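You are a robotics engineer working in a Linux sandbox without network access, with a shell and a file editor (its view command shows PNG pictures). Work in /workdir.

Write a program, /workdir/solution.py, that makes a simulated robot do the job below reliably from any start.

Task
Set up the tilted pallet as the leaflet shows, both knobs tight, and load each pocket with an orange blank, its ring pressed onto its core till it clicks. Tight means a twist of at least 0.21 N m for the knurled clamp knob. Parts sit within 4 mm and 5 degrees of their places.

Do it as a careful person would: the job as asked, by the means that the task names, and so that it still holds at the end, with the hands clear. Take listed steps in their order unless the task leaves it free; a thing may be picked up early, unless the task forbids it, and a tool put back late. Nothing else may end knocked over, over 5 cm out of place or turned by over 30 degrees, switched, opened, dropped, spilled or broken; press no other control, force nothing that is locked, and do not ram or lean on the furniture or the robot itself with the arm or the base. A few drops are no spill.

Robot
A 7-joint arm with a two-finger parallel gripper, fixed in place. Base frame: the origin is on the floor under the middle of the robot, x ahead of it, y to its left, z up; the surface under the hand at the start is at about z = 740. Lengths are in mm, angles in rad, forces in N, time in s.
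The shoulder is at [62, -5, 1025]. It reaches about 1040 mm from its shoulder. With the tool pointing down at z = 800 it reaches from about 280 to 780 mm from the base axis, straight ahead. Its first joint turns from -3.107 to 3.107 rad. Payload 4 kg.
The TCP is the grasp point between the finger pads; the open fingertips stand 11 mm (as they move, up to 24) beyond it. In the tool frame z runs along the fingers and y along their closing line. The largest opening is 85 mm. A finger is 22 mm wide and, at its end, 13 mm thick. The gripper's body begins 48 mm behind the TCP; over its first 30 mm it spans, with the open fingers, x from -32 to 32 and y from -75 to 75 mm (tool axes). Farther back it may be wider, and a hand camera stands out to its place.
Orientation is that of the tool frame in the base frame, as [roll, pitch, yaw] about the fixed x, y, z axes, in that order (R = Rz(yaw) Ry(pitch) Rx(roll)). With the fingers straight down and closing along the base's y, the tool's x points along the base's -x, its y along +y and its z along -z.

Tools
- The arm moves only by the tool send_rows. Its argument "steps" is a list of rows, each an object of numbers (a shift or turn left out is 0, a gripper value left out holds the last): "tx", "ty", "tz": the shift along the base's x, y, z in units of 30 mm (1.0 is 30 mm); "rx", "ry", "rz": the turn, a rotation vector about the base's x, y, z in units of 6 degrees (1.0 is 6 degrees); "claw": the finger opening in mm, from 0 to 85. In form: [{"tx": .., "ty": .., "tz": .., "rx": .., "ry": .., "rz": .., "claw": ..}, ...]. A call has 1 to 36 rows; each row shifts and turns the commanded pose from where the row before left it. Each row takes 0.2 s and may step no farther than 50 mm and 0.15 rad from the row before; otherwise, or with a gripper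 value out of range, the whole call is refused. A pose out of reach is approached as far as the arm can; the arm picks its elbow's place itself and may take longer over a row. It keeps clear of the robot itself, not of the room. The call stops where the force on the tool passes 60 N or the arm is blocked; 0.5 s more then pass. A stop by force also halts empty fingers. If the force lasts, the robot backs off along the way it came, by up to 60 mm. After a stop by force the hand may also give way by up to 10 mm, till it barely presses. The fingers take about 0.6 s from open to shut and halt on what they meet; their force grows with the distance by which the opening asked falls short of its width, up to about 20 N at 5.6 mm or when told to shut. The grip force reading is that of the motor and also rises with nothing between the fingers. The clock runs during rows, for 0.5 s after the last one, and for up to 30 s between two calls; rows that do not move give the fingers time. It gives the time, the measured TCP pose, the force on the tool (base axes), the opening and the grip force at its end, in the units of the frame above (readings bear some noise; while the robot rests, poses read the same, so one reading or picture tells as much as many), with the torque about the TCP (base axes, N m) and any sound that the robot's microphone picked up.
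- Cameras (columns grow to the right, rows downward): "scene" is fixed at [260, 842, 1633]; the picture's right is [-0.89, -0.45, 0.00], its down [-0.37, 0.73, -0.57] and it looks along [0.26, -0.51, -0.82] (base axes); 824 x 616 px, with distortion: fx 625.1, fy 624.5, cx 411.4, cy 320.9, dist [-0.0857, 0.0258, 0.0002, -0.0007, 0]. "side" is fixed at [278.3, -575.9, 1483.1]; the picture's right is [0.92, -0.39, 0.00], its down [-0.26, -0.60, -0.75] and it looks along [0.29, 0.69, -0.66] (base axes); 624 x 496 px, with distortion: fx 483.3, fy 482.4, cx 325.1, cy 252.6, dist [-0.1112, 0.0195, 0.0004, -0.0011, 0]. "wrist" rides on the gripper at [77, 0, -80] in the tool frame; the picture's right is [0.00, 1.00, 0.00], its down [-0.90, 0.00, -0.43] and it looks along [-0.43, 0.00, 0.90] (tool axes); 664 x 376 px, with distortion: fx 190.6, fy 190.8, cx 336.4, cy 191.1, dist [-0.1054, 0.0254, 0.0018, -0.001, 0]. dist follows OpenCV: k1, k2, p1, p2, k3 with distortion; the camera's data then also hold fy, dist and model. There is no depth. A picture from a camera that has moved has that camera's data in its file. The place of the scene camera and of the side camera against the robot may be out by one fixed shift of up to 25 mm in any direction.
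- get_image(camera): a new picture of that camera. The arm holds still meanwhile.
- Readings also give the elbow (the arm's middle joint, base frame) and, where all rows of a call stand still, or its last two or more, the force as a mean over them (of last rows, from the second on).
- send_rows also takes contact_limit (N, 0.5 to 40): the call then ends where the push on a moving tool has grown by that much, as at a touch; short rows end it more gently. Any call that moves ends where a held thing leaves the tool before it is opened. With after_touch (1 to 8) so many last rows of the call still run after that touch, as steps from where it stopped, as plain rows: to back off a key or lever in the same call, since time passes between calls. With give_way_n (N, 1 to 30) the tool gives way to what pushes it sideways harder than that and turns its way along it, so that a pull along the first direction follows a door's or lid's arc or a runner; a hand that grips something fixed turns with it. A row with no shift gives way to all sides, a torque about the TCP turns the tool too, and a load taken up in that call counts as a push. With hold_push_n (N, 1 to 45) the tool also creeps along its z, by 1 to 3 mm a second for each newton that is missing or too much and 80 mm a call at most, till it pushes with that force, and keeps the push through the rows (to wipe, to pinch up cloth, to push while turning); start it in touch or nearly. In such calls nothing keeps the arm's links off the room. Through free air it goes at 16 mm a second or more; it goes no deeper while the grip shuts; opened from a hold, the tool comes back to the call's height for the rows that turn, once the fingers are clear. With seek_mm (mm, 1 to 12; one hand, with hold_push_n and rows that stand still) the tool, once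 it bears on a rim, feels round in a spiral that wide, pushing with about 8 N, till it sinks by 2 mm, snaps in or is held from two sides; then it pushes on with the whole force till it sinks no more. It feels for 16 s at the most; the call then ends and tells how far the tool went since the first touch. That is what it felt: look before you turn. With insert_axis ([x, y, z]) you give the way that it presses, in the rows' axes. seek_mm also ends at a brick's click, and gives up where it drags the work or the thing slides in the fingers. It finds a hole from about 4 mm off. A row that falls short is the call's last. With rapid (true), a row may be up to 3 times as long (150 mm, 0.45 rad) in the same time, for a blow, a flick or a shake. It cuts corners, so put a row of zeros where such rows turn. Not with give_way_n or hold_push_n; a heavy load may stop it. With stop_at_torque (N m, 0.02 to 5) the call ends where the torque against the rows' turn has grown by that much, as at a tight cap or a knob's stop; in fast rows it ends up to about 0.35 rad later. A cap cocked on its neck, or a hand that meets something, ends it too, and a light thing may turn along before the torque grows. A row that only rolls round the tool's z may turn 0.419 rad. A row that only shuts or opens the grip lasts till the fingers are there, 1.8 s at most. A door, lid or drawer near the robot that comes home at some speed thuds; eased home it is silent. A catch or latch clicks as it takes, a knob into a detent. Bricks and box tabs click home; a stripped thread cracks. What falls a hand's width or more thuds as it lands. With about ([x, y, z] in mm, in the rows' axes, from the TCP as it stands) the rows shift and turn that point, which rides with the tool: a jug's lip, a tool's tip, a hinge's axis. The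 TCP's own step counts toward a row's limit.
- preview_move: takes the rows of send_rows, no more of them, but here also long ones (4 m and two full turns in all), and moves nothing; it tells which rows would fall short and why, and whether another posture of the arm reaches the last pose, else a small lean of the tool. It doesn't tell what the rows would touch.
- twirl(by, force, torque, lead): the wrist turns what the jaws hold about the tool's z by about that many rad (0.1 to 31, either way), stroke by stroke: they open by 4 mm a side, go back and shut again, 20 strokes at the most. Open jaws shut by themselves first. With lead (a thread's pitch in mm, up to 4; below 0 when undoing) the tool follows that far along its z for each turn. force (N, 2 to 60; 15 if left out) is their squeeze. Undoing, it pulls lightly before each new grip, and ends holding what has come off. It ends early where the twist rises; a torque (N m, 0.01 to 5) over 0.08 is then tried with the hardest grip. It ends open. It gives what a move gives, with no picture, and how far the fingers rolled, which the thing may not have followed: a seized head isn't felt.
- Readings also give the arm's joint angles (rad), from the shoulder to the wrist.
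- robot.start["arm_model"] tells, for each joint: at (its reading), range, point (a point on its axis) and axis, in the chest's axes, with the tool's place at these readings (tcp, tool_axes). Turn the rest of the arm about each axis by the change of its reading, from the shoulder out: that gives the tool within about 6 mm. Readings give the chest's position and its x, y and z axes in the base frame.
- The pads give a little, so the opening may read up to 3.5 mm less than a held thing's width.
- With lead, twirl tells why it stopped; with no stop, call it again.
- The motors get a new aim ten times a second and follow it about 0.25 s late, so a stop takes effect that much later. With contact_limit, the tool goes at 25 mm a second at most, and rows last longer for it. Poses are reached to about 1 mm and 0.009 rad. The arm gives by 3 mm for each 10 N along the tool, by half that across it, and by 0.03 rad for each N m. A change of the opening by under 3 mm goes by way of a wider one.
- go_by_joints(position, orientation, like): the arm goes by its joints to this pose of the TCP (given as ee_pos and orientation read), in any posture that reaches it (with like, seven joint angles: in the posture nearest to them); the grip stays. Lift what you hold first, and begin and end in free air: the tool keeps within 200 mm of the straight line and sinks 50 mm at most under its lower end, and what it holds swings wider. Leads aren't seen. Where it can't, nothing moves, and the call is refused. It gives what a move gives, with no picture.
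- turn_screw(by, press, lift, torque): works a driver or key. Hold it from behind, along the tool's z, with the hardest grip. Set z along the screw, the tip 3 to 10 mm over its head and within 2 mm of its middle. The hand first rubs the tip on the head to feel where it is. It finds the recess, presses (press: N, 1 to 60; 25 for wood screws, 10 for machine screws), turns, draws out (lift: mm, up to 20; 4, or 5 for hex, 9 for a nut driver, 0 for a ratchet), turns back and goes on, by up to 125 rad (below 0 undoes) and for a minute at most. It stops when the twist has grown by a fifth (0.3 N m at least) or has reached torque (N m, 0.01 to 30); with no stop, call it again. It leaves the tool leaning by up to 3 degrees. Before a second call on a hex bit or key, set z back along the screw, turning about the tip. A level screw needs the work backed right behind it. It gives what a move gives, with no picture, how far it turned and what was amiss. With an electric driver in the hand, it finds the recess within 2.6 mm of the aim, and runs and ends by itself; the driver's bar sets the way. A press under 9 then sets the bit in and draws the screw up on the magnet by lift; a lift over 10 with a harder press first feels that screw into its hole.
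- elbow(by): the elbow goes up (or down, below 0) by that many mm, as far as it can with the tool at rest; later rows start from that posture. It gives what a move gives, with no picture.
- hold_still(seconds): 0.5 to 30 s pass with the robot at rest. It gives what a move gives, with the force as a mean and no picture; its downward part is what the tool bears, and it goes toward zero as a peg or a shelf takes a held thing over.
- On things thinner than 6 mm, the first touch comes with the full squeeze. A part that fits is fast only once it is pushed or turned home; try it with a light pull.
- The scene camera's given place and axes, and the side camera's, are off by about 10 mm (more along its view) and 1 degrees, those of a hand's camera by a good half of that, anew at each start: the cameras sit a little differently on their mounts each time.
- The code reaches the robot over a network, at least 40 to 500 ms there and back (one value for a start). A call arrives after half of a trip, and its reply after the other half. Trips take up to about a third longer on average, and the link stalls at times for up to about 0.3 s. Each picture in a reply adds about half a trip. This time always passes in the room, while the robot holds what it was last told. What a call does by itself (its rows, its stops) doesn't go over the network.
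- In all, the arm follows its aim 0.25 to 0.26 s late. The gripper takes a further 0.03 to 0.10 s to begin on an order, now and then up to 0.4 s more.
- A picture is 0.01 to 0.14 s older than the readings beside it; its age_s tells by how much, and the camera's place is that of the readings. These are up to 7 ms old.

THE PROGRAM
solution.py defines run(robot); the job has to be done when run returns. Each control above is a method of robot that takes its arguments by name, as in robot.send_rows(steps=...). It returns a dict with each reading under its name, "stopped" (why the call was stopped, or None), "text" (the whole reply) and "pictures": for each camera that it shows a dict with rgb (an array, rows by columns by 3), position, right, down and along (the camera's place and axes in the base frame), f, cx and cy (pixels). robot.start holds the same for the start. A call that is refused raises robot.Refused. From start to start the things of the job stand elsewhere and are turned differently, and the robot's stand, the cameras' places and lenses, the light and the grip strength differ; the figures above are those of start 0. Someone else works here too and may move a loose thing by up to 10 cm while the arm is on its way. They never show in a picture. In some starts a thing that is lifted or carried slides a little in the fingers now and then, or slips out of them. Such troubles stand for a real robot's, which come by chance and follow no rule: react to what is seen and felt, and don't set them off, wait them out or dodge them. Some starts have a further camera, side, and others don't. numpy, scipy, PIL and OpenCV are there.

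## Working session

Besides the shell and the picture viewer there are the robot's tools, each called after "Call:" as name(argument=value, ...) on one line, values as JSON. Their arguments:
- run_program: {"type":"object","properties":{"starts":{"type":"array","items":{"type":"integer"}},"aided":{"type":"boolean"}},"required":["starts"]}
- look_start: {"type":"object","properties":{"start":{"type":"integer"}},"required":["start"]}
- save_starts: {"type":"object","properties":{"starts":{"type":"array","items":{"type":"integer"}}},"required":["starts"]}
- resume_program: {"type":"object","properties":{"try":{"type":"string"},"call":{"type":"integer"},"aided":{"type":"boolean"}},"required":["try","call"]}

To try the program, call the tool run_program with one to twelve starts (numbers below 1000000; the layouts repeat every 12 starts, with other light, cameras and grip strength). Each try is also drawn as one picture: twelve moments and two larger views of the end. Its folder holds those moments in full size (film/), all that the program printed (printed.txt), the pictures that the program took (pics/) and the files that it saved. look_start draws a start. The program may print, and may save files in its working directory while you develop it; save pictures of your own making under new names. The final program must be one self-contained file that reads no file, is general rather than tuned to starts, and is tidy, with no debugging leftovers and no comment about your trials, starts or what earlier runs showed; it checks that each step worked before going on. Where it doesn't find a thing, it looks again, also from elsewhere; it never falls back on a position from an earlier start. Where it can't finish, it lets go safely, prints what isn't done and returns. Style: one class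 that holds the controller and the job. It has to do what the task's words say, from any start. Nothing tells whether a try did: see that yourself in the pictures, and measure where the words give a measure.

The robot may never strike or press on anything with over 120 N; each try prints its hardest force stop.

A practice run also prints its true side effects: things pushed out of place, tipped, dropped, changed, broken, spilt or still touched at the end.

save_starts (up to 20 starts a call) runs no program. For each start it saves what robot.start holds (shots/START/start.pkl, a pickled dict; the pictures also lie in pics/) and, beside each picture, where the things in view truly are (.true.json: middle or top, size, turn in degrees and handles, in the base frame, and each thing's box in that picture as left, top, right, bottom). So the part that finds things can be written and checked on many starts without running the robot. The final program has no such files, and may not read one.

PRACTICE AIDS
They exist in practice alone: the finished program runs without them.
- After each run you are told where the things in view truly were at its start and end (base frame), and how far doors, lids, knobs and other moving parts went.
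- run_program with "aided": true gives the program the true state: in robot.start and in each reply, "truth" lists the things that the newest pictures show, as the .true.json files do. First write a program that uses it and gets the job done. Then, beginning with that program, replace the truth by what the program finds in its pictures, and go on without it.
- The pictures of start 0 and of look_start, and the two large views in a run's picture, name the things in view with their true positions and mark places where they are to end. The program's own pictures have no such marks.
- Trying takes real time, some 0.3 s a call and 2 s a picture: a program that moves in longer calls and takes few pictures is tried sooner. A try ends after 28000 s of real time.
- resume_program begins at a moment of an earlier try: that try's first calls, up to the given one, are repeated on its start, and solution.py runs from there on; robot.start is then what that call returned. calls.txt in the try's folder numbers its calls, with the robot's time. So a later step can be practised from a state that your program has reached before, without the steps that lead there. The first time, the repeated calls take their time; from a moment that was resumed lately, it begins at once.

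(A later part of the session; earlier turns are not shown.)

View /workdir/runs/002_start6/pics/000_scene.png

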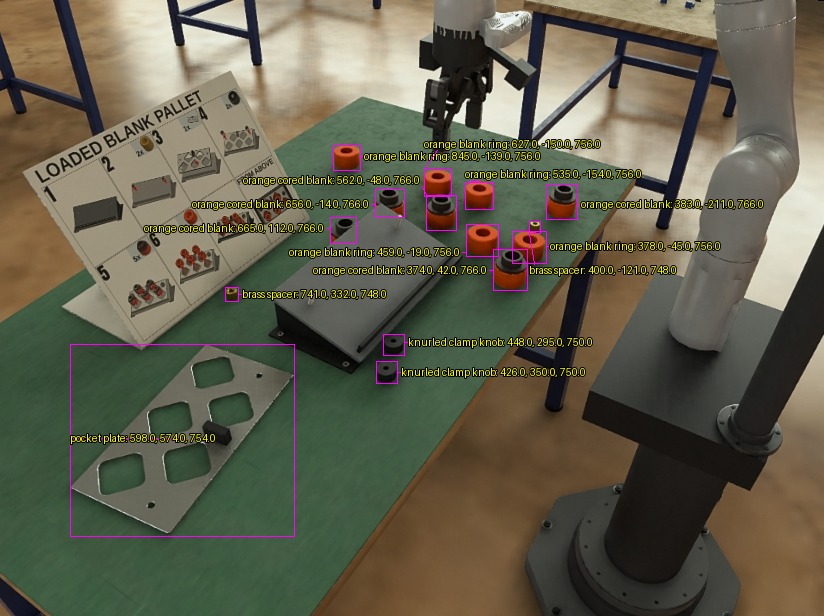

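```bash
cd /workdir; python3 -c "
import pickle,cv2,numpy as np,json
ims=[]
for s in range(12):
    d=pickle.load(open(f'shots/{s}/start.pkl','rb'))
    ims.append(d['pictures']['wrist']['rgb'][:,:,::-1])
    print(s,d['joint angles'],d['chest position'],d['arm_model']['point'][0], d['pictures']['wrist']['dist'],d['pictures']['wrist']['cx'])
cv2.imwrite('v/w.png',np.vstack([np.hstack(ims[3*k:3*k+3]) for k in range(4)]))
print([t for t in json.load(open('shots/8/pics/000_wrist.true.json'))['things'] if t['name']=='leaflet'])
"; ls runs runs/*
```

```text
0 [0.328, 0.51, 0.777, 1.41, -0.356, 1.365, -2.684] [-0.1, -0.1, 1024.8] [60.0, 0.0, -128.4] [-0.1054  0.0254  0.0018 -0.001   0.    ] 336.4
1 [-0.752, 0.646, -1.574, 1.45, 0.649, 1.669, 2.393] [-0.2, -0.1, 1024.9] [60.0, 0.0, -128.4] [-0.1054  0.0254  0.0018 -0.001   0.    ] 336.4
2 [0.88, 0.305, -0.023, 1.63, 0.007, 1.206, 2.238] [0.1, -0.0, 1024.9] [60.0, 0.0, -128.4] [-0.1054  0.0254  0.0018 -0.001   0.    ] 336.4
3 [0.337, 0.513, 0.784, 1.419, -0.363, 1.354, -2.681] [0.1, 0.0, 1024.7] [60.0, 0.0, -128.4] [-0.1054  0.0254  0.0018 -0.001   0.    ] 336.4
4 [-0.382, 0.616, -0.956, 1.367, 0.499, 1.408, 2.58] [-0.1, -0.1, 1024.9] [60.0, 0.0, -128.4] [-0.1054  0.0254  0.0018 -0.001   0.    ] 336.4
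5 [-0.522, 0.44, -1.115, 1.59, 0.401, 1.365, 2.501] [-0.0, -0.0, 1024.7] [60.0, 0.0, -128.4] [-0.1054  0.0254  0.0018 -0.001   0.    ] 336.4
6 [-0.188, 0.337, -0.829, 1.559, 0.251, 1.358, 2.475] [-0.1, -0.1, 1024.8] [60.0, 0.0, -128.4] [-0.1054  0.0254  0.0018 -0.001   0.    ] 336.4
7 [-0.033, 0.34, -0.67, 1.648, 0.222, 1.23, 2.457] [0.0, 0.1, 1024.7] [60.0, 0.0, -128.4] [-0.1054  0.0254  0.0018 -0.001   0.    ] 336.4
8 [0.278, 0.428, 0.78, 1.529, -0.305, 1.311, -2.604] [0.0, 0.1, 1024.8] [60.0, 0.0, -128.4] [-0.1054  0.0254  0.0018 -0.001   0.    ] 336.4
9 [0.297, 0.503, 0.771, 1.393, -0.349, 1.384, -2.665] [-0.2, -0.1, 1024.7] [60.0, 0.0, -128.4] [-0.1054  0.0254  0.0018 -0.001   0.    ] 336.4
10 [1.45, 0.129, -0.03, 1.552, 0.003, 1.461, 1.662] [-0.1, 0.2, 1024.8] [60.0, 0.0, -128.4] [-0.1054  0.0254  0.0018 -0.001   0.    ] 336.4
11 [1.325, 0.251, 0.007, 1.377, -0.002, 1.513, 1.826] [-0.1, 0.1, 1024.7] [60.0, 0.0, -128.4] [-0.1054  0.0254  0.0018 -0.001   0.    ] 336.4
[{'name': 'leaflet', 'centre': [875.0, -151.0, 873.0], 'size': [420.0, 193.0, 265.0], 'yaw': -86.0, 'tilt': 0, 'foot_top_z': [740.0, 1005.0], 'box': [188, 255, 429, 441]}]
runs:
002_start6

runs/002_start6:
pics
```

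View /workdir/v/w.png

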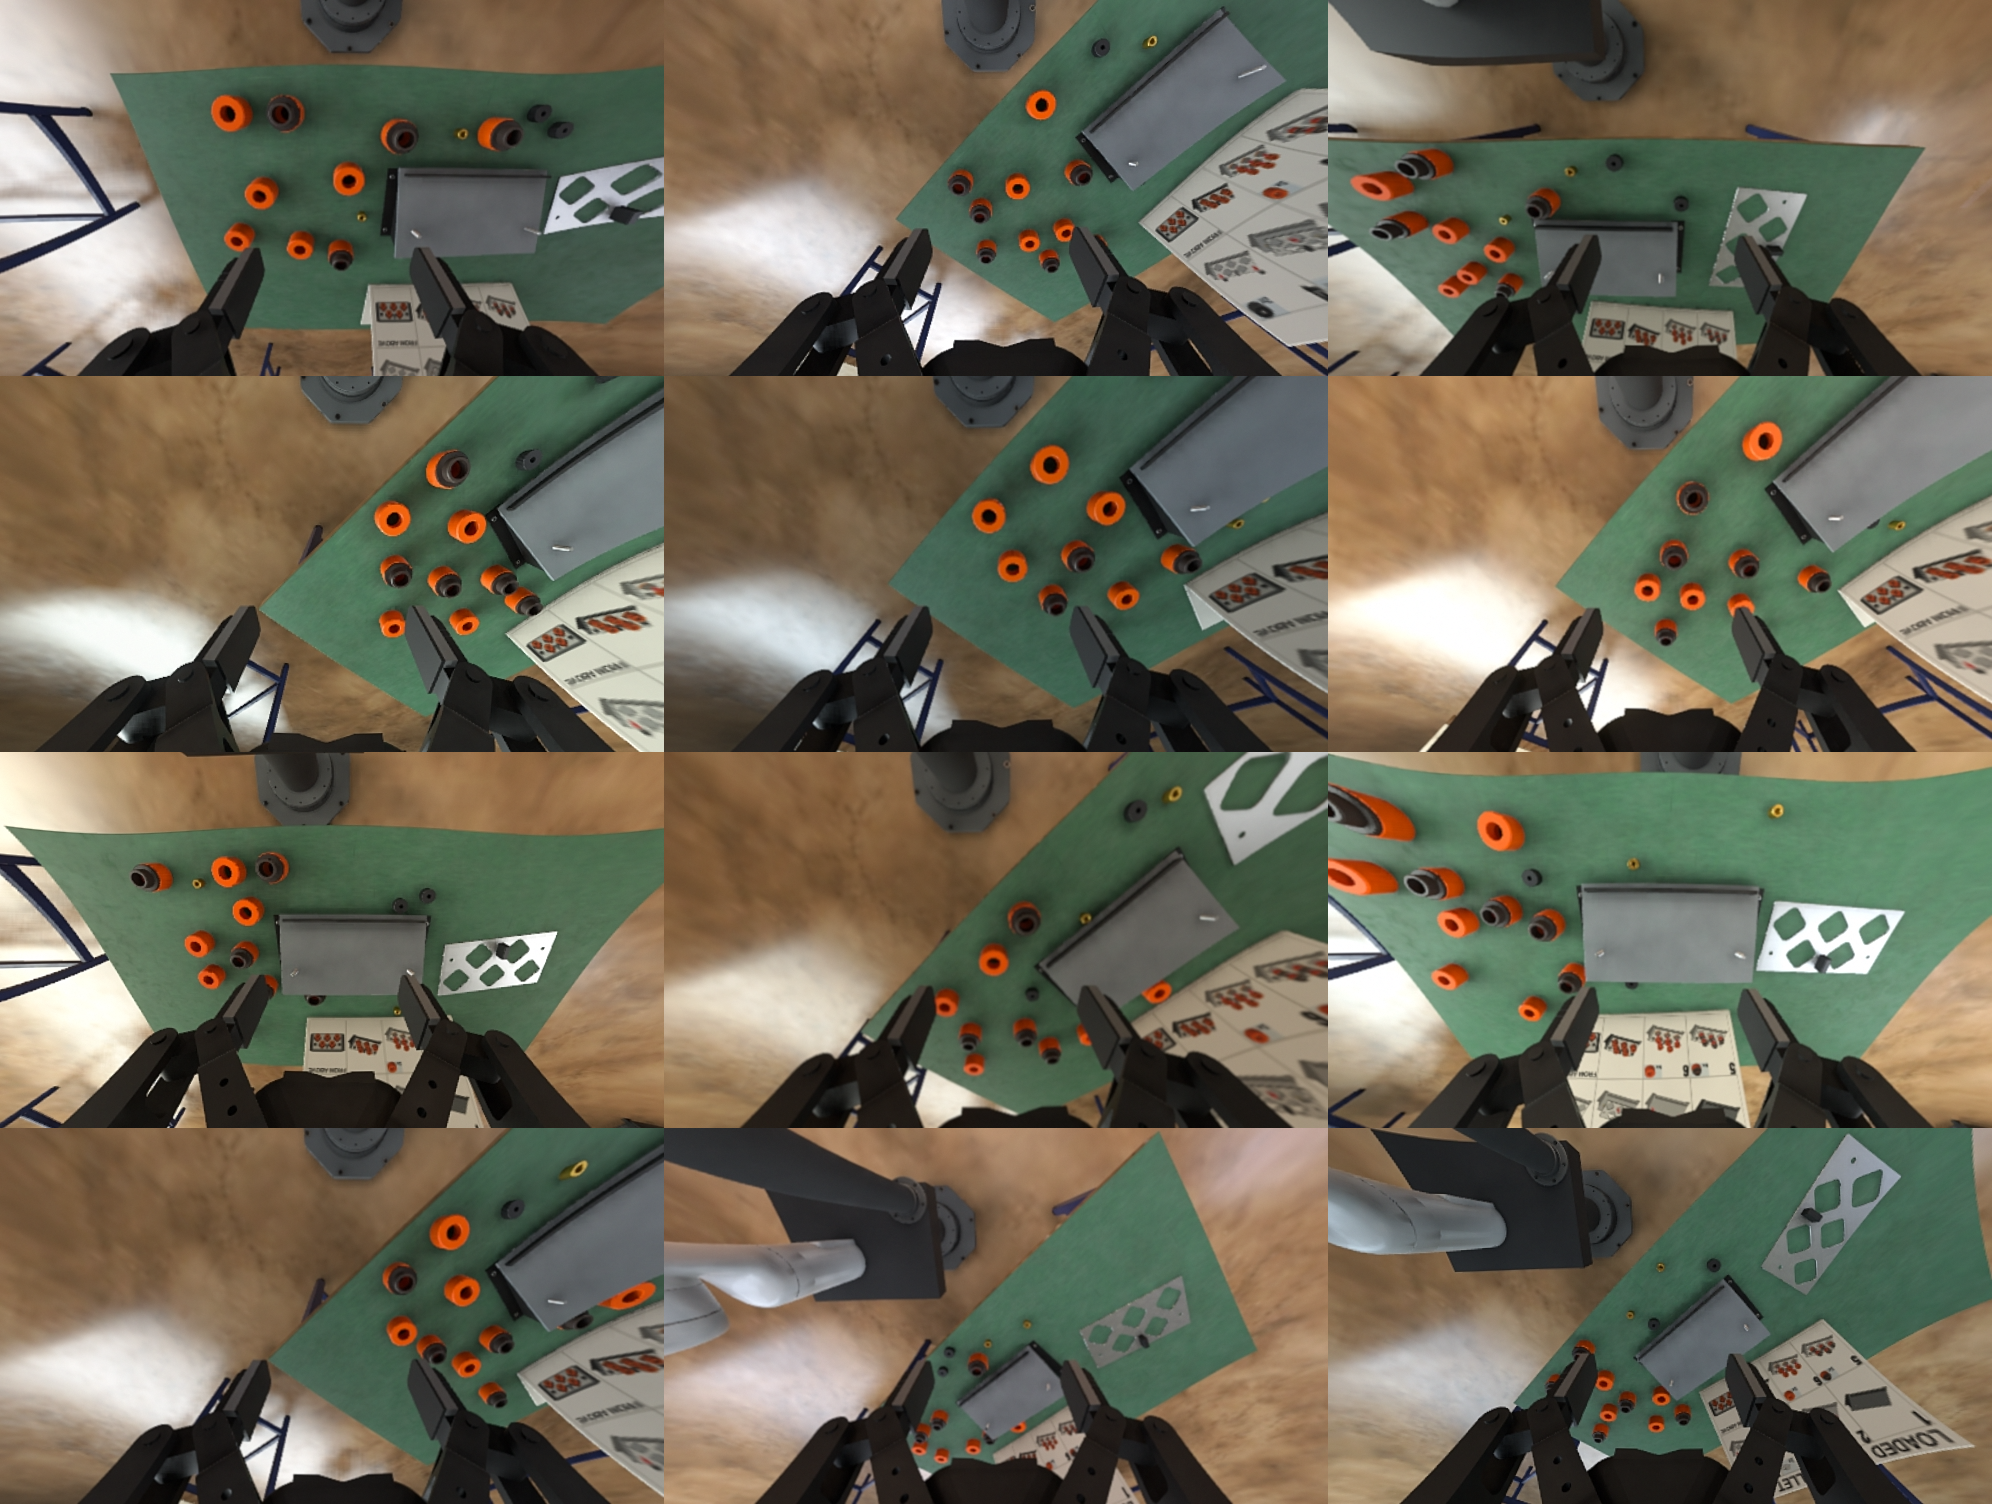

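```bash
cd /workdir; cat > devlib.py <<'EOF'
import numpy as np, pickle, time
from scipy.spatial.transform import Rotation as Rot
def down(yaw_deg, lean_deg=0, lean_dir_deg=0):
    """tool down; camera side (tool x) toward yaw; tool z leaning toward lean_dir"""
    y=np.radians(yaw_deg); d=np.radians(lean_dir_deg)
    R=Rot.from_euler('z',y).as_matrix()@np.diag([1.,-1,-1])
    ax=np.array([np.sin(d),-np.cos(d),0])
    return Rot.from_rotvec(ax*np.radians(lean_deg)).as_matrix()@R
class Dev:
    def __init__(s,robot):
        s.r=robot; s.last=robot.start; s.n=0; s.claw=85
    @property
    def p(s): return np.array(s.last['ee_pos'])
    @property
    def R(s): return Rot.from_euler('xyz',s.last['orientation']).as_matrix()
    def rows(s,dp,dr,n,claw=None):
        out=[]
        for i in range(n):
            r=dict(tx=dp[0]/n/30,ty=dp[1]/n/30,tz=dp[2]/n/30,rx=np.degrees(dr[0])/n/6,ry=np.degrees(dr[1])/n/6,rz=np.degrees(dr[2])/n/6)
            if claw is not None: r['claw']=claw
            out.append({k:float(v) for k,v in r.items()})
        return out
    def go(s,p,R=None,claw=None,step=40,**kw):
        R=s.R if R is None else R
        dp=np.array(p)-s.p; dr=Rot.from_matrix(R@s.R.T).as_rotvec()
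        n=int(max(1,np.ceil(np.linalg.norm(dp)/step),np.ceil(np.linalg.norm(dr)/0.13)))
        t=time.time()
        s.last=s.r.send_rows(steps=s.rows(dp,dr,n,claw),**kw)
        print('go',np.round(p,1),'err',np.round(s.p-p,1),np.round(Rot.from_matrix(R@s.R.T).as_rotvec(),3),s.last['stopped'],s.last['joint angles'],'t',s.last['time'],'real %.1f'%(time.time()-t),list(s.last.get('pictures',{})))
        return s.last
    def snap(s,name,cam='wrist'):
        t=time.time()
        r=s.r.get_image(camera=cam)
        pickle.dump(dict(pic=r['pictures'][cam],last={k:v for k,v in s.last.items() if k!='pictures'},truth=r.get('truth')),open(f'{name}.pkl','wb'))
        if s.n==0: print(r.keys(), r['text'], time.time()-t)
        s.n+=1
        return r['pictures'][cam]
EOF
cat > solution.py <<'EOF'
import sys,os
print(os.getcwd(), os.listdir('.'))
sys.path.insert(0,'/workdir')
from devlib import *
def run(robot):
    d=Dev(robot)
    print([a for a in dir(robot) if not a.startswith('_')])
    R=down(0)
    t=time.time()
    r=robot.go_by_joints(position=[520,0,1020],orientation=list(Rot.from_matrix(R).as_euler('xyz')),like=[0,0.4,0,1.5,0,1.2,0])
    print(r['text'],time.time()-t); d.last=r
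    d.snap('a0'); d.snap('s0','scene'); d.snap('s1','side')
    r=d.go([640,170,1000],down(0)); print(r['text'])
    d.snap('a1')
    d.go([640,170,900],down(0,15,0)); d.snap('a2')
    d.go([660,60,870],down(0,15,0)); d.snap('a3')
    d.go([660,280,870],down(0,15,0)); d.snap('a4')
    d.go([650,200,900],down(90)); d.snap('a5'); d.snap('s2','scene'); d.snap('s3','side')
    d.go([650,350,850],down(90,25,-90)); d.snap('a6')
    d.go([560,520,900],down(90)); d.snap('a7')
    d.go([560,520,850],down(15)); d.snap('a8')
    d.go([560,520,850],down(-60)); d.snap('a9')
    d.go([600,100,920],down(-90)); d.snap('a10')
    d.go([650,0,860],down(-90,25,90)); d.snap('a11')
    d.go([470,-200,850],down(-45)); d.snap('a12')
    d.go([480,310,810],down(0)); d.snap('a13')
    d.go([500,150,830],down(0)); d.snap('a14')
EOF
```

```text
(no output)
```

Call:
run_program(starts=[0], aided=true)

```text
start 0: the program ran to its end; ended at 53 s after 34 calls; force stops 0; side effects: none; picture: runs/003_start0/film.png
truly, at the start (base frame, mm): pocket plate middle [625.0, 566.0, 754.0], turned -75.0 degrees; brass spacer middle [503.0, 152.0, 748.0], turned 5.0 degrees; brass spacer middle [674.0, -17.0, 748.0], turned 161.0 degrees; orange cored blank middle [500.0, 218.0, 766.0], turned 179.0 degrees; orange cored blank middle [769.0, -60.0, 766.0], turned 77.0 degrees; orange cored blank middle [473.0, -151.0, 766.0], turned 56.0 degrees; orange cored blank middle [510.0, 37.0, 766.0], turned -170.0 degrees; orange cored blank middle [798.0, 150.0, 766.0], turned -177.0 degrees; knurled clamp knob middle [490.0, 344.0, 750.0], turned 133.0 degrees; knurled clamp knob middle [463.0, 290.0, 750.0], turned 7.0 degrees; orange blank ring middle [745.0, -148.0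, 756.0], turned -125.0 degrees; orange blank ring middle [587.0, -47.0, 756.0], turned -71.0 degrees; orange blank ring middle [724.0, -283.0, 756.0], turned 33.0 degrees; orange blank ring middle [617.0, -213.0, 756.0], turned 158.0 degrees; orange blank ring middle [470.0, -241.0, 756.0], turned 7.0 degrees
truly, at the end (base frame, mm): pocket plate middle [625.0, 566.0, 754.0], turned -75.0 degrees; brass spacer middle [503.0, 152.0, 748.0], turned 5.0 degrees; brass spacer middle [674.0, -17.0, 748.0], turned 161.0 degrees; orange cored blank middle [500.0, 218.0, 766.0], turned 179.0 degrees; orange cored blank middle [769.0, -60.0, 766.0], turned 77.0 degrees; orange cored blank middle [473.0, -151.0, 766.0], turned 56.0 degrees; orange cored blank middle [510.0, 37.0, 766.0], turned -170.0 degrees; orange cored blank middle [798.0, 150.0, 766.0], turned -177.0 degrees; knurled clamp knob middle [490.0, 344.0, 750.0], turned 133.0 degrees; knurled clamp knob middle [463.0, 290.0, 750.0], turned 7.0 degrees; orange blank ring middle [745.0, -148.0, 756.0], turned -125.0 degrees; orange blank ring middle [587.0, -47.0, 756.0], turned -71.0 degrees; orange blank ring middle [724.0, -283.0, 756.0], turned 33.0 degrees; orange blank ring middle [617.0, -213.0, 756.0], turned 158.0 degrees; orange blank ring middle [470.0, -241.0, 756.0], turned 7.0 degrees
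, 1024.8]
chest axes: [[1.0, 0.0, 0.0], [0.0, 1.0, 0.0], [0.0, 0.0, 1.0]] 2.877859115600586
dict_keys(['stopped', 'text', 'taken', 'truth', 'pictures']) taken 2.87856388092041
go [ 640  170 1000] err [0.5 0.4 0.7] [-0.001  0.002  0.002] None [0.281, 0.763, -0.007, 0.867, 0.005, 1.51, -0.288] t 11.7 real 0.9 []
time: 11.7
ee_pos: [640.5, 170.4, 1000.7]
orientation: [-3.141, -0.002, -0.002]
wrist_force: [0.0, 0.1, 0.0]
torque: [0.04, 0.04, 0.02]
grip_width: 85.1
gripper_force: 0.1
joint angles: [0.281, 0.763, -0.007, 0.867, 0.005, 1.51, -0.288]
elbow: [341.5, 75.3, 1327.4]
joints allow a turn about the tool's z of: [2.967, -3.665]
chest position: [-0.1, -0.1, 1024.8]
chest axes: [[1.0, 0.0, 0.0], [0.0, 1.0, 0.0], [0.0, 0.0, 1.0]]
go [640 170 900] err [-2.4 -0.6  0. ] [0.    0.001 0.002] None [0.347, 0.649, 0.035, 1.457, 0.087, 0.787, -0.377] t 13.7 real 0.8 []
go [660  60 870] err [ 2.1 -0.5  0.6] [-0.003  0.    -0.001] None [0.099, 0.689, -0.016, 1.491, 0.054, 0.702, -0.147] t 15.7 real 0.7 []
go [660 280 870] err [ 1.2 -0.5 -1.6] [0.001 0.    0.002] None [0.529, 0.829, 0.079, 1.208, 0.084, 0.874, -0.531] t 18.0 real 0.9 []
go [650 200 900] err [-0.9  1.7  0.3] [-0.003  0.002 -0.002] None [0.171, 0.899, -0.38, 0.979, 0.304, 1.309, 1.079] t 21.7 real 1.4 []
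go [650 350 850] err [ -1.1 -32.2   9.6] [-0.092  0.001 -0.001] None [0.616, 1.382, -0.175, 0.045, 0.468, 1.906, 1.018] t 25.2 real 1.3 []
go [560 520 900] err [ 21.9 -57.5 -12.1] [ 0.095  0.009 -0.004] None [0.757, 1.326, 0.049, 0.019, 0.03, 1.852, 0.838] t 29.8 real 2.0 []
go [560 520 850] err [-0.5 -1.3  2.8] [0.    0.005 0.004] None [0.887, 1.312, 0.93, 0.216, -0.894, 1.693, -0.452] t 33.1 real 1.4 []
go [560 520 850] err [-0.3 -0.6 -3.2] [ 0.002  0.005 -0.001] None [0.888, 1.318, 0.923, 0.222, -0.887, 1.682, -1.756] t 36.5 real 1.3 []
go [600 100 920] err [-1.2  1.1  1.8] [-0.009  0.002 -0.004] None [0.737, 0.89, 1.169, 1.346, -0.819, 1.415, -1.162] t 40.1 real 1.4 []
go [650   0 860] err [ 2.1 -3.3  0.6] [0.005 0.    0.   ] None [0.168, 1.021, 0.888, 1.182, -1.096, 1.55, -0.833] t 42.8 real 1.0 []
go [ 470 -200  850] err [-1.   1.8 -0.1] [ 0.001 -0.001  0.002] None [0.173, 0.764, 1.012, 1.789, -0.752, 1.03, 0.349] t 45.4 real 1.0 []
go [480 310 810] err [ 1.2 -0.7  0.6] [ 0.001 -0.003  0.005] None [1.091, 0.881, 0.815, 1.566, -0.723, 1.021, -0.068] t 49.9 real 1.5 []
go [500 150 830] err [-1.7  3.1 -2.5] [-0.004 -0.002 -0.007] None [0.85, 0.752, 0.827, 1.773, -0.684, 0.93, 0.281] t 52.8 real 1.1 []
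```

```bash
cd /workdir; ls runs/003_start0 runs/003_start0/*/ | head -80; head -30 runs/003_start0/printed.txt; head -8 runs/003_start0/calls.txt | cut -c1-200
cat > mont.py <<'EOF'
import sys,pickle,cv2,numpy as np
def load(f): 
    d=pickle.load(open(f,'rb')); return d
def mont(ims,cols,out,scale=1):
    ims=[cv2.resize(i,None,fx=scale,fy=scale,interpolation=cv2.INTER_CUBIC if scale>1 else cv2.INTER_AREA) for i in ims]
    h=max(i.shape[0] for i in ims); w=max(i.shape[1] for i in ims)
    ims=[cv2.copyMakeBorder(i,0,h-i.shape[0],0,w-i.shape[1],cv2.BORDER_CONSTANT) for i in ims]
    while len(ims)%cols: ims.append(ims[0]*0)
    cv2.imwrite(out,np.vstack([np.hstack(ims[i:i+cols]) for i in range(0,len(ims),cols)]))
if __name__=='__main__':
    out,cols,scale=sys.argv[1],int(sys.argv[2]),float(sys.argv[3])
    ims=[]
    for f in sys.argv[4:]:
        im=np.ascontiguousarray(load(f)['pic']['rgb'][:,:,::-1]) if f.endswith('pkl') else cv2.imread(f)
        cv2.putText(im,f.split('/')[-1][:-4],(3,12),0,0.4,(0,255,255),1); ims.append(im)
    mont(ims,cols,out,scale)
EOF
python3 mont.py v/m.png 3 1 runs/003_start0/a{0,1,2,3,4,5,6,7,8,9,10,11,12,13,14}.pkl
```

```text
runs/003_start0:
a0.pkl
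a1.pkl
a10.pkl
a11.pkl
a12.pkl
a13.pkl
a14.pkl
a2.pkl
a3.pkl
a4.pkl
a5.pkl
a6.pkl
a7.pkl
a8.pkl
a9.pkl
calls.txt
film
film.png
pics
printed.txt
s0.pkl
s1.pkl
s2.pkl
s3.pkl
solution.py

runs/003_start0/film/:
00_0s.png
01_9s.png
02_9s.png
03_16s.png
04_22s.png
05_22s.png
06_22s.png
07_30s.png
08_37s.png
09_43s.png
10_50s.png
11_53s.png

runs/003_start0/pics/:
000_scene.json
000_scene.png
000_side.json
000_side.png
000_wrist.json
000_wrist.png
003_wrist.json
003_wrist.png
004_scene.json
004_scene.png
005_side.json
005_side.png
007_wrist.json
007_wrist.png
009_wrist.json
009_wrist.png
012_wrist.json
012_wrist.png
014_wrist.json
014_wrist.png
017_wrist.json
017_wrist.png
018_scene.json
018_scene.png
019_side.json
019_side.png
021_wrist.json
021_wrist.png
024_wrist.json
024_wrist.png
026_wrist.json
026_wrist.png
029_wrist.json
029_wrist.png
031_wrist.json
031_wrist.png
034_wrist.json
034_wrist.png
/workdir/runs/003_start0 ['.link', 'solution.py', 'printed.txt', 'pics']
['Refused', 'start']
time: 8.7
ee_pos: [519.6, -0.0, 1020.2]
orientation: [3.14, 0.004, 0.002]
wrist_force: [0.2, 0.4, 0.6]
torque: [0.03, 0.0, 0.01]
grip_width: 85.1
gripper_force: 0.0
joint angles: [0.003, 0.384, 0.007, 1.459, 0.0, 1.3, 0.005]
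elbow: [218.3, -6.6, 1414.7]
chest position: [-0.1, -0.1, 1024.8]
chest axes: [[1.0, 0.0, 0.0], [0.0, 1.0, 0.0], [0.0, 0.0, 1.0]] 2.877859115600586
dict_keys(['stopped', 'text', 'taken', 'truth', 'pictures']) taken 2.87856388092041
go [ 640  170 1000] err [0.5 0.4 0.7] [-0.001  0.002  0.002] None [0.281, 0.763, -0.007, 0.867, 0.005, 1.51, -0.288] t 11.7 real 0.9 []
time: 11.7
ee_pos: [640.5, 170.4, 1000.7]
orientation: [-3.141, -0.002, -0.002]
wrist_force: [0.0, 0.1, 0.0]
torque: [0.04, 0.04, 0.02]
grip_width: 85.1
gripper_force: 0.1
joint angles: [0.281, 0.763, -0.007, 0.867, 0.005, 1.51, -0.288]
elbow: [341.5, 75.3, 1327.4]
joints allow a turn about the tool's z of: [2.967, -3.665]
chest position: [-0.1, -0.1, 1024.8]
chest axes: [[1.0, 0.0, 0.0], [0.0, 1.0, 0.0], [0.0, 0.0, 1.0]]
go [640 170 900] err [-2.4 -0.6  0. ] [0.    0.001 0.002] None [0.347, 0.649, 0.035, 1.457, 0.087, 0.787, -0.377] t 13.7 real 0.8 []
go [660  60 870] err [ 2.1 -0.5  0.6] [-0.003  0.    -0.001] None [0.099, 0.689, -0.016, 1.491, 0.054, 0.702, -0.147] t 15.7 real 0.7 []
go [660 280 870] err [ 1.2 -0.5 -1.6] [0.001 0.    0.002] None [0.529, 0.829, 0.079, 1.208, 0.084, 0.874, -0.531] t 18.0 real 0.9 []
1 8.7 s go_by_joints
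2 8.9 s get_image
3 9.2 s get_image
4 9.6 s get_image
5 11.7 s send_rows
6 11.9 s get_image
7 13.7 s send_rows
8 14.0 s get_image
```

View /workdir/v/m.png

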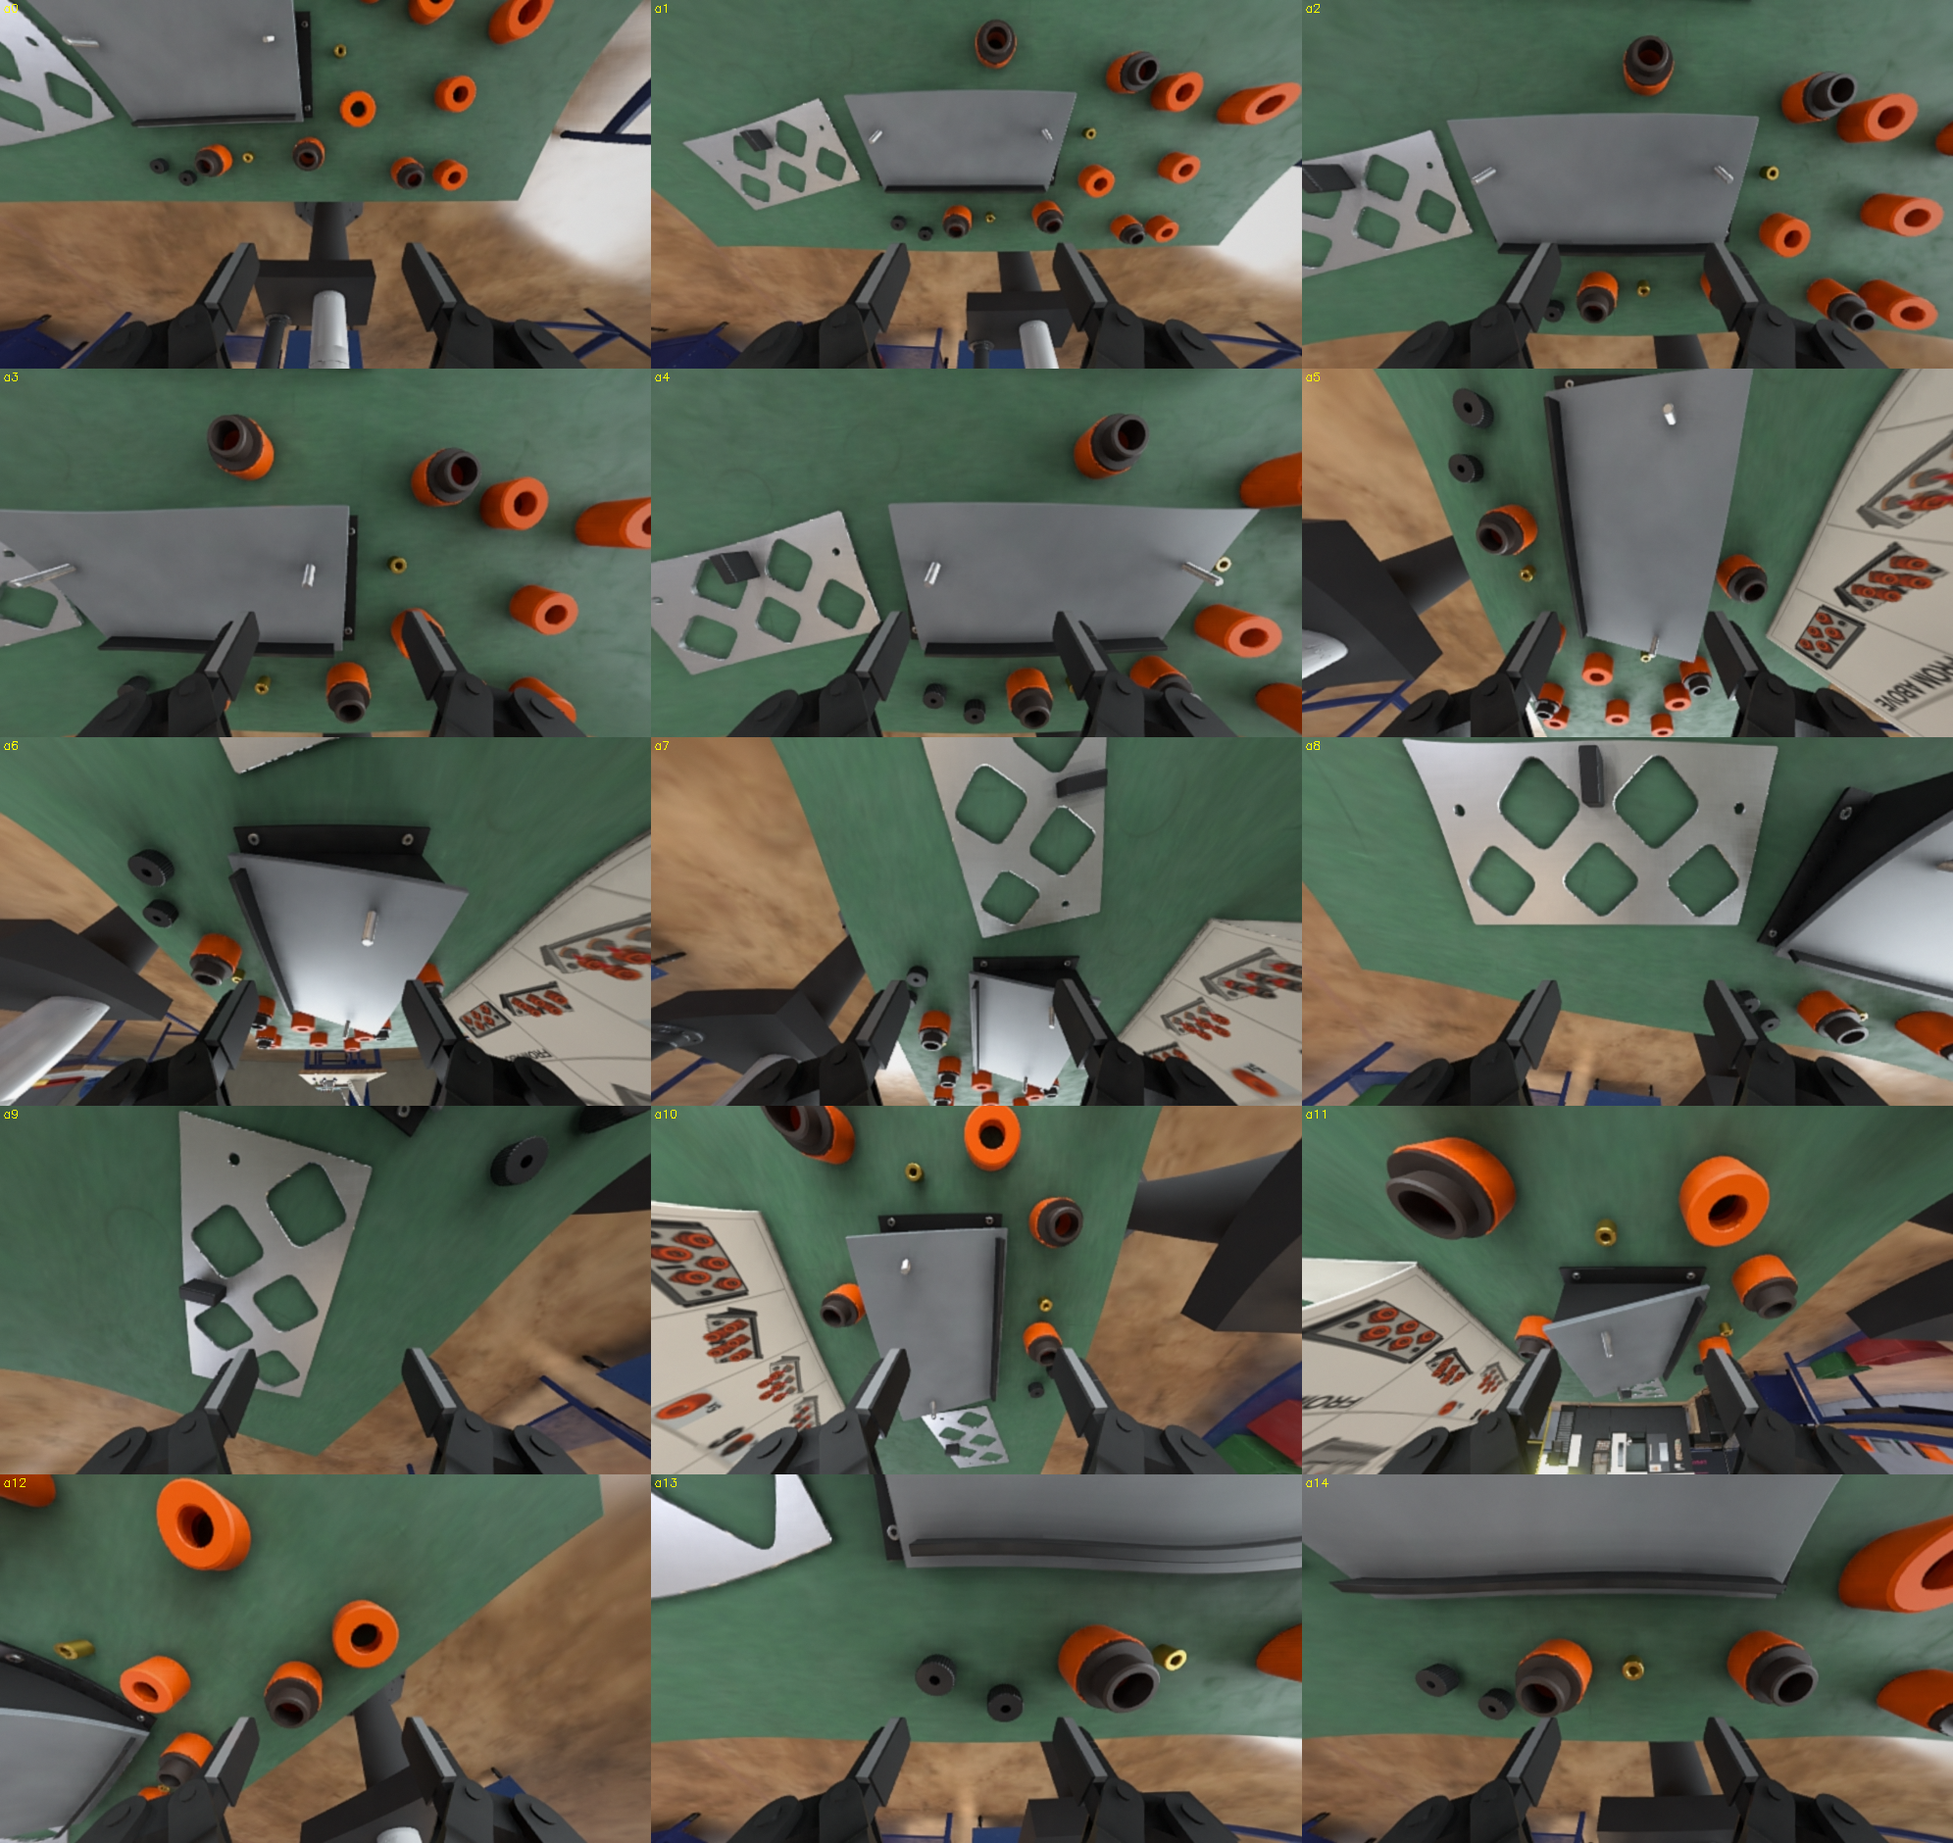

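```bash
cd /workdir; cat > crop.py <<'EOF'
import sys,pickle,cv2,numpy as np
from mont import mont,load
def crop(f,x,y,r,size=400):
    im=np.ascontiguousarray(load(f)['pic']['rgb'][:,:,::-1]) if f.endswith('pkl') else cv2.imread(f)
    im=cv2.copyMakeBorder(im,r,r,r,r,cv2.BORDER_CONSTANT)
    c=im[y:y+2*r,x:x+2*r]
    c=cv2.resize(c,(size,size),interpolation=cv2.INTER_CUBIC)
    cv2.putText(c,f"{f.split('/')[-1][:-4]} {x},{y} r{r}",(3,12),0,0.45,(0,255,255),1)
    return c
if __name__=='__main__':
    out,cols=sys.argv[1],int(sys.argv[2]); ims=[]
    for a in sys.argv[3:]:
        f,x,y,r=a.split(','); ims.append(crop(f,int(x),int(y),int(r)))
    mont(ims,cols,out)
EOF
D=runs/003_start0; python3 crop.py v/m.png 4 $D/a11.pkl,150,85,75 $D/a12.pkl,208,52,60 $D/a6.pkl,377,195,30 $D/a3.pkl,315,210,25 $D/a13.pkl,325,215,60 $D/a13.pkl,500,195,60 $D/a8.pkl,290,55,60 $D/a11.pkl,330,230,100 $D/s2.pkl,400,120,110 $D/s3.pkl,370,170,80 $D/a6.pkl,270,130,60 $D/a8.pkl,440,80,50
```

```text
(no output)
```

View /workdir/v/m.png

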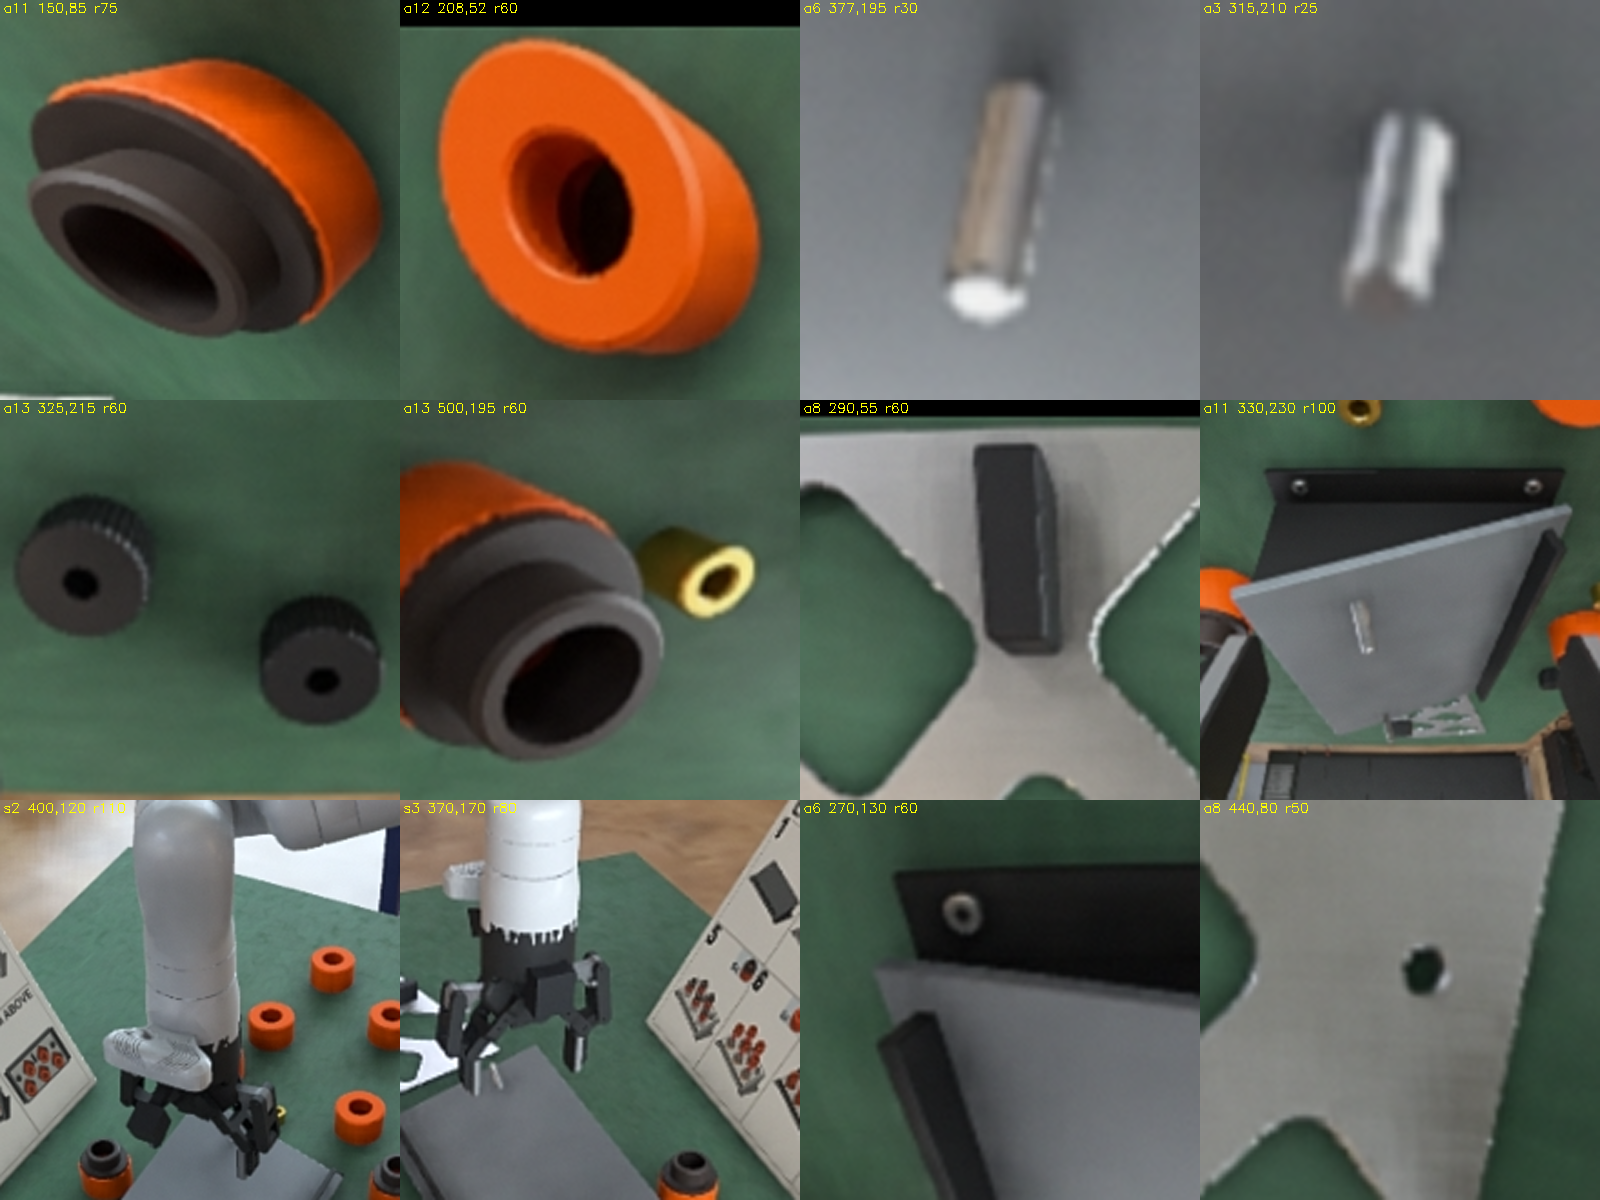

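```bash
cd /workdir; cat > vis.py <<'EOF'
import numpy as np, cv2, pickle
from types import SimpleNamespace as NS
from scipy.spatial.transform import Rotation as Rot
from scipy.ndimage import map_coordinates
from scipy.optimize import least_squares
def rv(v): return Rot.from_rotvec(v).as_matrix()
def mkview(pic):
    rgb=pic['rgb']
    R=np.stack([pic['right'],pic['down'],pic['along']],1).astype(float)
    u,_,vt=np.linalg.svd(R); R=u@vt
    return NS(rgb=rgb,R0=R,c0=np.array(pic['position'],float),R=R,c=np.array(pic['position'],float),K=np.array([pic['f'],pic.get('fy',pic['f']),pic['cx'],pic['cy']]),dist=np.array(pic.get('dist',np.zeros(5))))
def loadv(f):
    d=pickle.load(open(f,'rb')); v=mkview(d['pic']); v.last=d['last']; v.truth=d.get('truth'); v.name=f.split('/')[-1][:-4]; return v
def correct(v,h):
    v.R=v.R0@rv(h[3:6]); v.c=v.c0+v.R0@h[:3]
def project(v,P,h=None):
    R,c=(v.R,v.c) if h is None else (v.R0@rv(h[3:6]),v.c0+v.R0@h[:3])
    K,d=v.K,v.dist
    if h is not None and len(h)>6:
        K=K+np.array([h[6],h[6],h[7],h[8]]); d=d+np.array([h[9],h[10],0,0,0])
    q=(np.asarray(P,float)-c)@R
    z=np.maximum(q[...,2],1e-3)
    x,y=q[...,0]/z,q[...,1]/z
    r2=x*x+y*y; g=1+r2*(d[0]+r2*(d[1]+r2*d[4]))
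    xd=x*g+2*d[2]*x*y+d[3]*(r2+2*x*x); yd=y*g+d[2]*(r2+2*y*y)+2*d[3]*x*y
    return np.stack([K[0]*xd+K[2],K[1]*yd+K[3]],-1)
def rays(v,uv):
    uv=np.asarray(uv,float); d=v.dist
    xd=(uv[...,0]-v.K[2])/v.K[0]; yd=(uv[...,1]-v.K[3])/v.K[1]
    x,y=xd.copy(),yd.copy()
    for _ in range(30):
        r2=x*x+y*y; g=1+r2*(d[0]+r2*(d[1]+r2*d[4]))
        x+=0.7*(xd-(x*g+2*d[2]*x*y+d[3]*(r2+2*x*x))); y+=0.7*(yd-(y*g+d[2]*(r2+2*y*y)+2*d[3]*x*y))
    return np.stack([x,y,np.ones_like(x)],-1)@v.R.T
def onplane(v,uv,z,n=(0,0,1)):
    r=rays(v,uv); n=np.array(n,float)
    return v.c+r*((z-v.c@n)/(r@n))[...,None]
def tri(obs):
    A=np.zeros((3,3)); b=np.zeros(3)
    for v,uv in obs:
        r=rays(v,uv); r/=np.linalg.norm(r); M=np.eye(3)-np.outer(r,r); A+=M; b+=M@v.c
    return np.linalg.solve(A,b)
def draw(v,Ps,scale=2,col=(0,255,255),im=None):
    if im is None: im=cv2.resize(np.ascontiguousarray(v.rgb[:,:,::-1]),None,fx=scale,fy=scale,interpolation=cv2.INTER_CUBIC)
    for p in project(v,Ps):
        if abs(p).max()<2000: cv2.circle(im,(int(((p[0]+.5)*scale-.5)*16),int(((p[1]+.5)*scale-.5)*16)),10,col,-1,cv2.LINE_AA,4)
    return im
EOF
cat > t1.py <<'EOF'
from vis import *
V={i:loadv(f'runs/003_start0/a{i}.pkl') for i in range(15)}
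def m(i,x,y): return (V[i],(x*1992/1988-664*(i%3),y*1992/1988-376*(i//3)))
P=dict(
rl=[m(1,860,98),m(2,1473,123),m(4,905,514),m(6,476,908)],
rr=[m(1,1095,95),m(2,1790,120),m(3,355,515),m(10,861,1259),m(11,1571,1351)],
fl=[m(6,233,876),m(13,922,1594),m(5,1572,402)],
fr=[m(10,1024,1254),m(11,1740,1311),m(3,348,660)],
s1=[m(6,374,958),m(5,1701,429),m(4,947,591)],
s1b=[m(6,378,928),m(5,1698,412),m(4,954,574)],
s2=[m(3,313,595),m(11,1638,1381),m(2,1762,183)],
s2b=[m(3,317,576),m(11,1634,1357),m(2,1748,172)],
b1=[m(6,258,854),m(13,908,1559),m(8,1804,949)],b2=[m(6,415,854),m(8,1878,828)],
b3=[m(3,355,642),m(10,1004,1243),m(11,1721,1299)],b4=[m(3,357,541),m(10,907,1243),m(11,1605,1299)],
lf1=[m(6,458,1022),m(5,1798,647)], lf2=[m(7,1235,936)]
)
for k,o in P.items():
    print(k,np.round(tri(o) if len(o)>1 else onplane(*o[0],740),1))
v=V[8]
for n,(x,y) in dict(c1=(1428,753),c2=(1809,759),c3=(1771,940),c4=(1502,940),h1=(1485,824),h2=(1770,822),p1t=(1559,770),p1b=(1571,863),p1l=(1524,820),p1r=(1607,820),p2l=(1642,820),p2r=(1728,820),p4t=(1627,857),p4b=(1630,932),p4l=(1591,897),p4r=(1667,897),p5l=(1697,897),p5r=(1770,897)).items():
    p=onplane(*m(8,x,y),743)-[625,566,0]; print(n,np.round(rv([0,0,np.radians(75)])@p,1))
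EOF
python3 t1.py
```

```text
rl [728.9 353.7 818.2]
rr [730.1  45.1 817.7]
fl [565.4 350.  767. ]
fr [566.6  47.5 767.4]
s1 [674.1 315.6 827.5]
s1b [678.4 323.8 803.6]
s2 [670.5  76.2 831.3]
s2b [677.7  76.7 803.9]
b1 [586.1 362.7 756.7]
b2 [709.6 363.6 758.9]
b3 [588.8  37.1 760.8]
b4 [709.   36.5 759.9]
lf1 [912.6   5.6 751. ]
lf2 [938.2 425.  740. ]
c1 [-154.1   78.   743. ]
c2 [150.9  77.1 743. ]
c3 [153.9 -86.4 743. ]
c4 [-155.6  -85.4  743. ]
h1 [-131.6   32.   743. ]
h2 [127.3  30.2 743. ]
p1t [-54.1  68.5 743. ]
p1b [-55.6  -5.5 743. ]
p1l [-93.3  33.3 743. ]
p1r [-17.5  29.6 743. ]
p2l [ 13.1  29.  743. ]
p2r [ 88.6  30.  743. ]
p4t [ -1.8  -1.7 743. ]
p4b [ -3.8 -76.7 743. ]
p4l [-40.7 -38.5 743. ]
p4r [ 35.4 -39.3 743. ]
p5l [ 65.3 -39.2 743. ]
p5r [141.2 -37.8 743. ]
```

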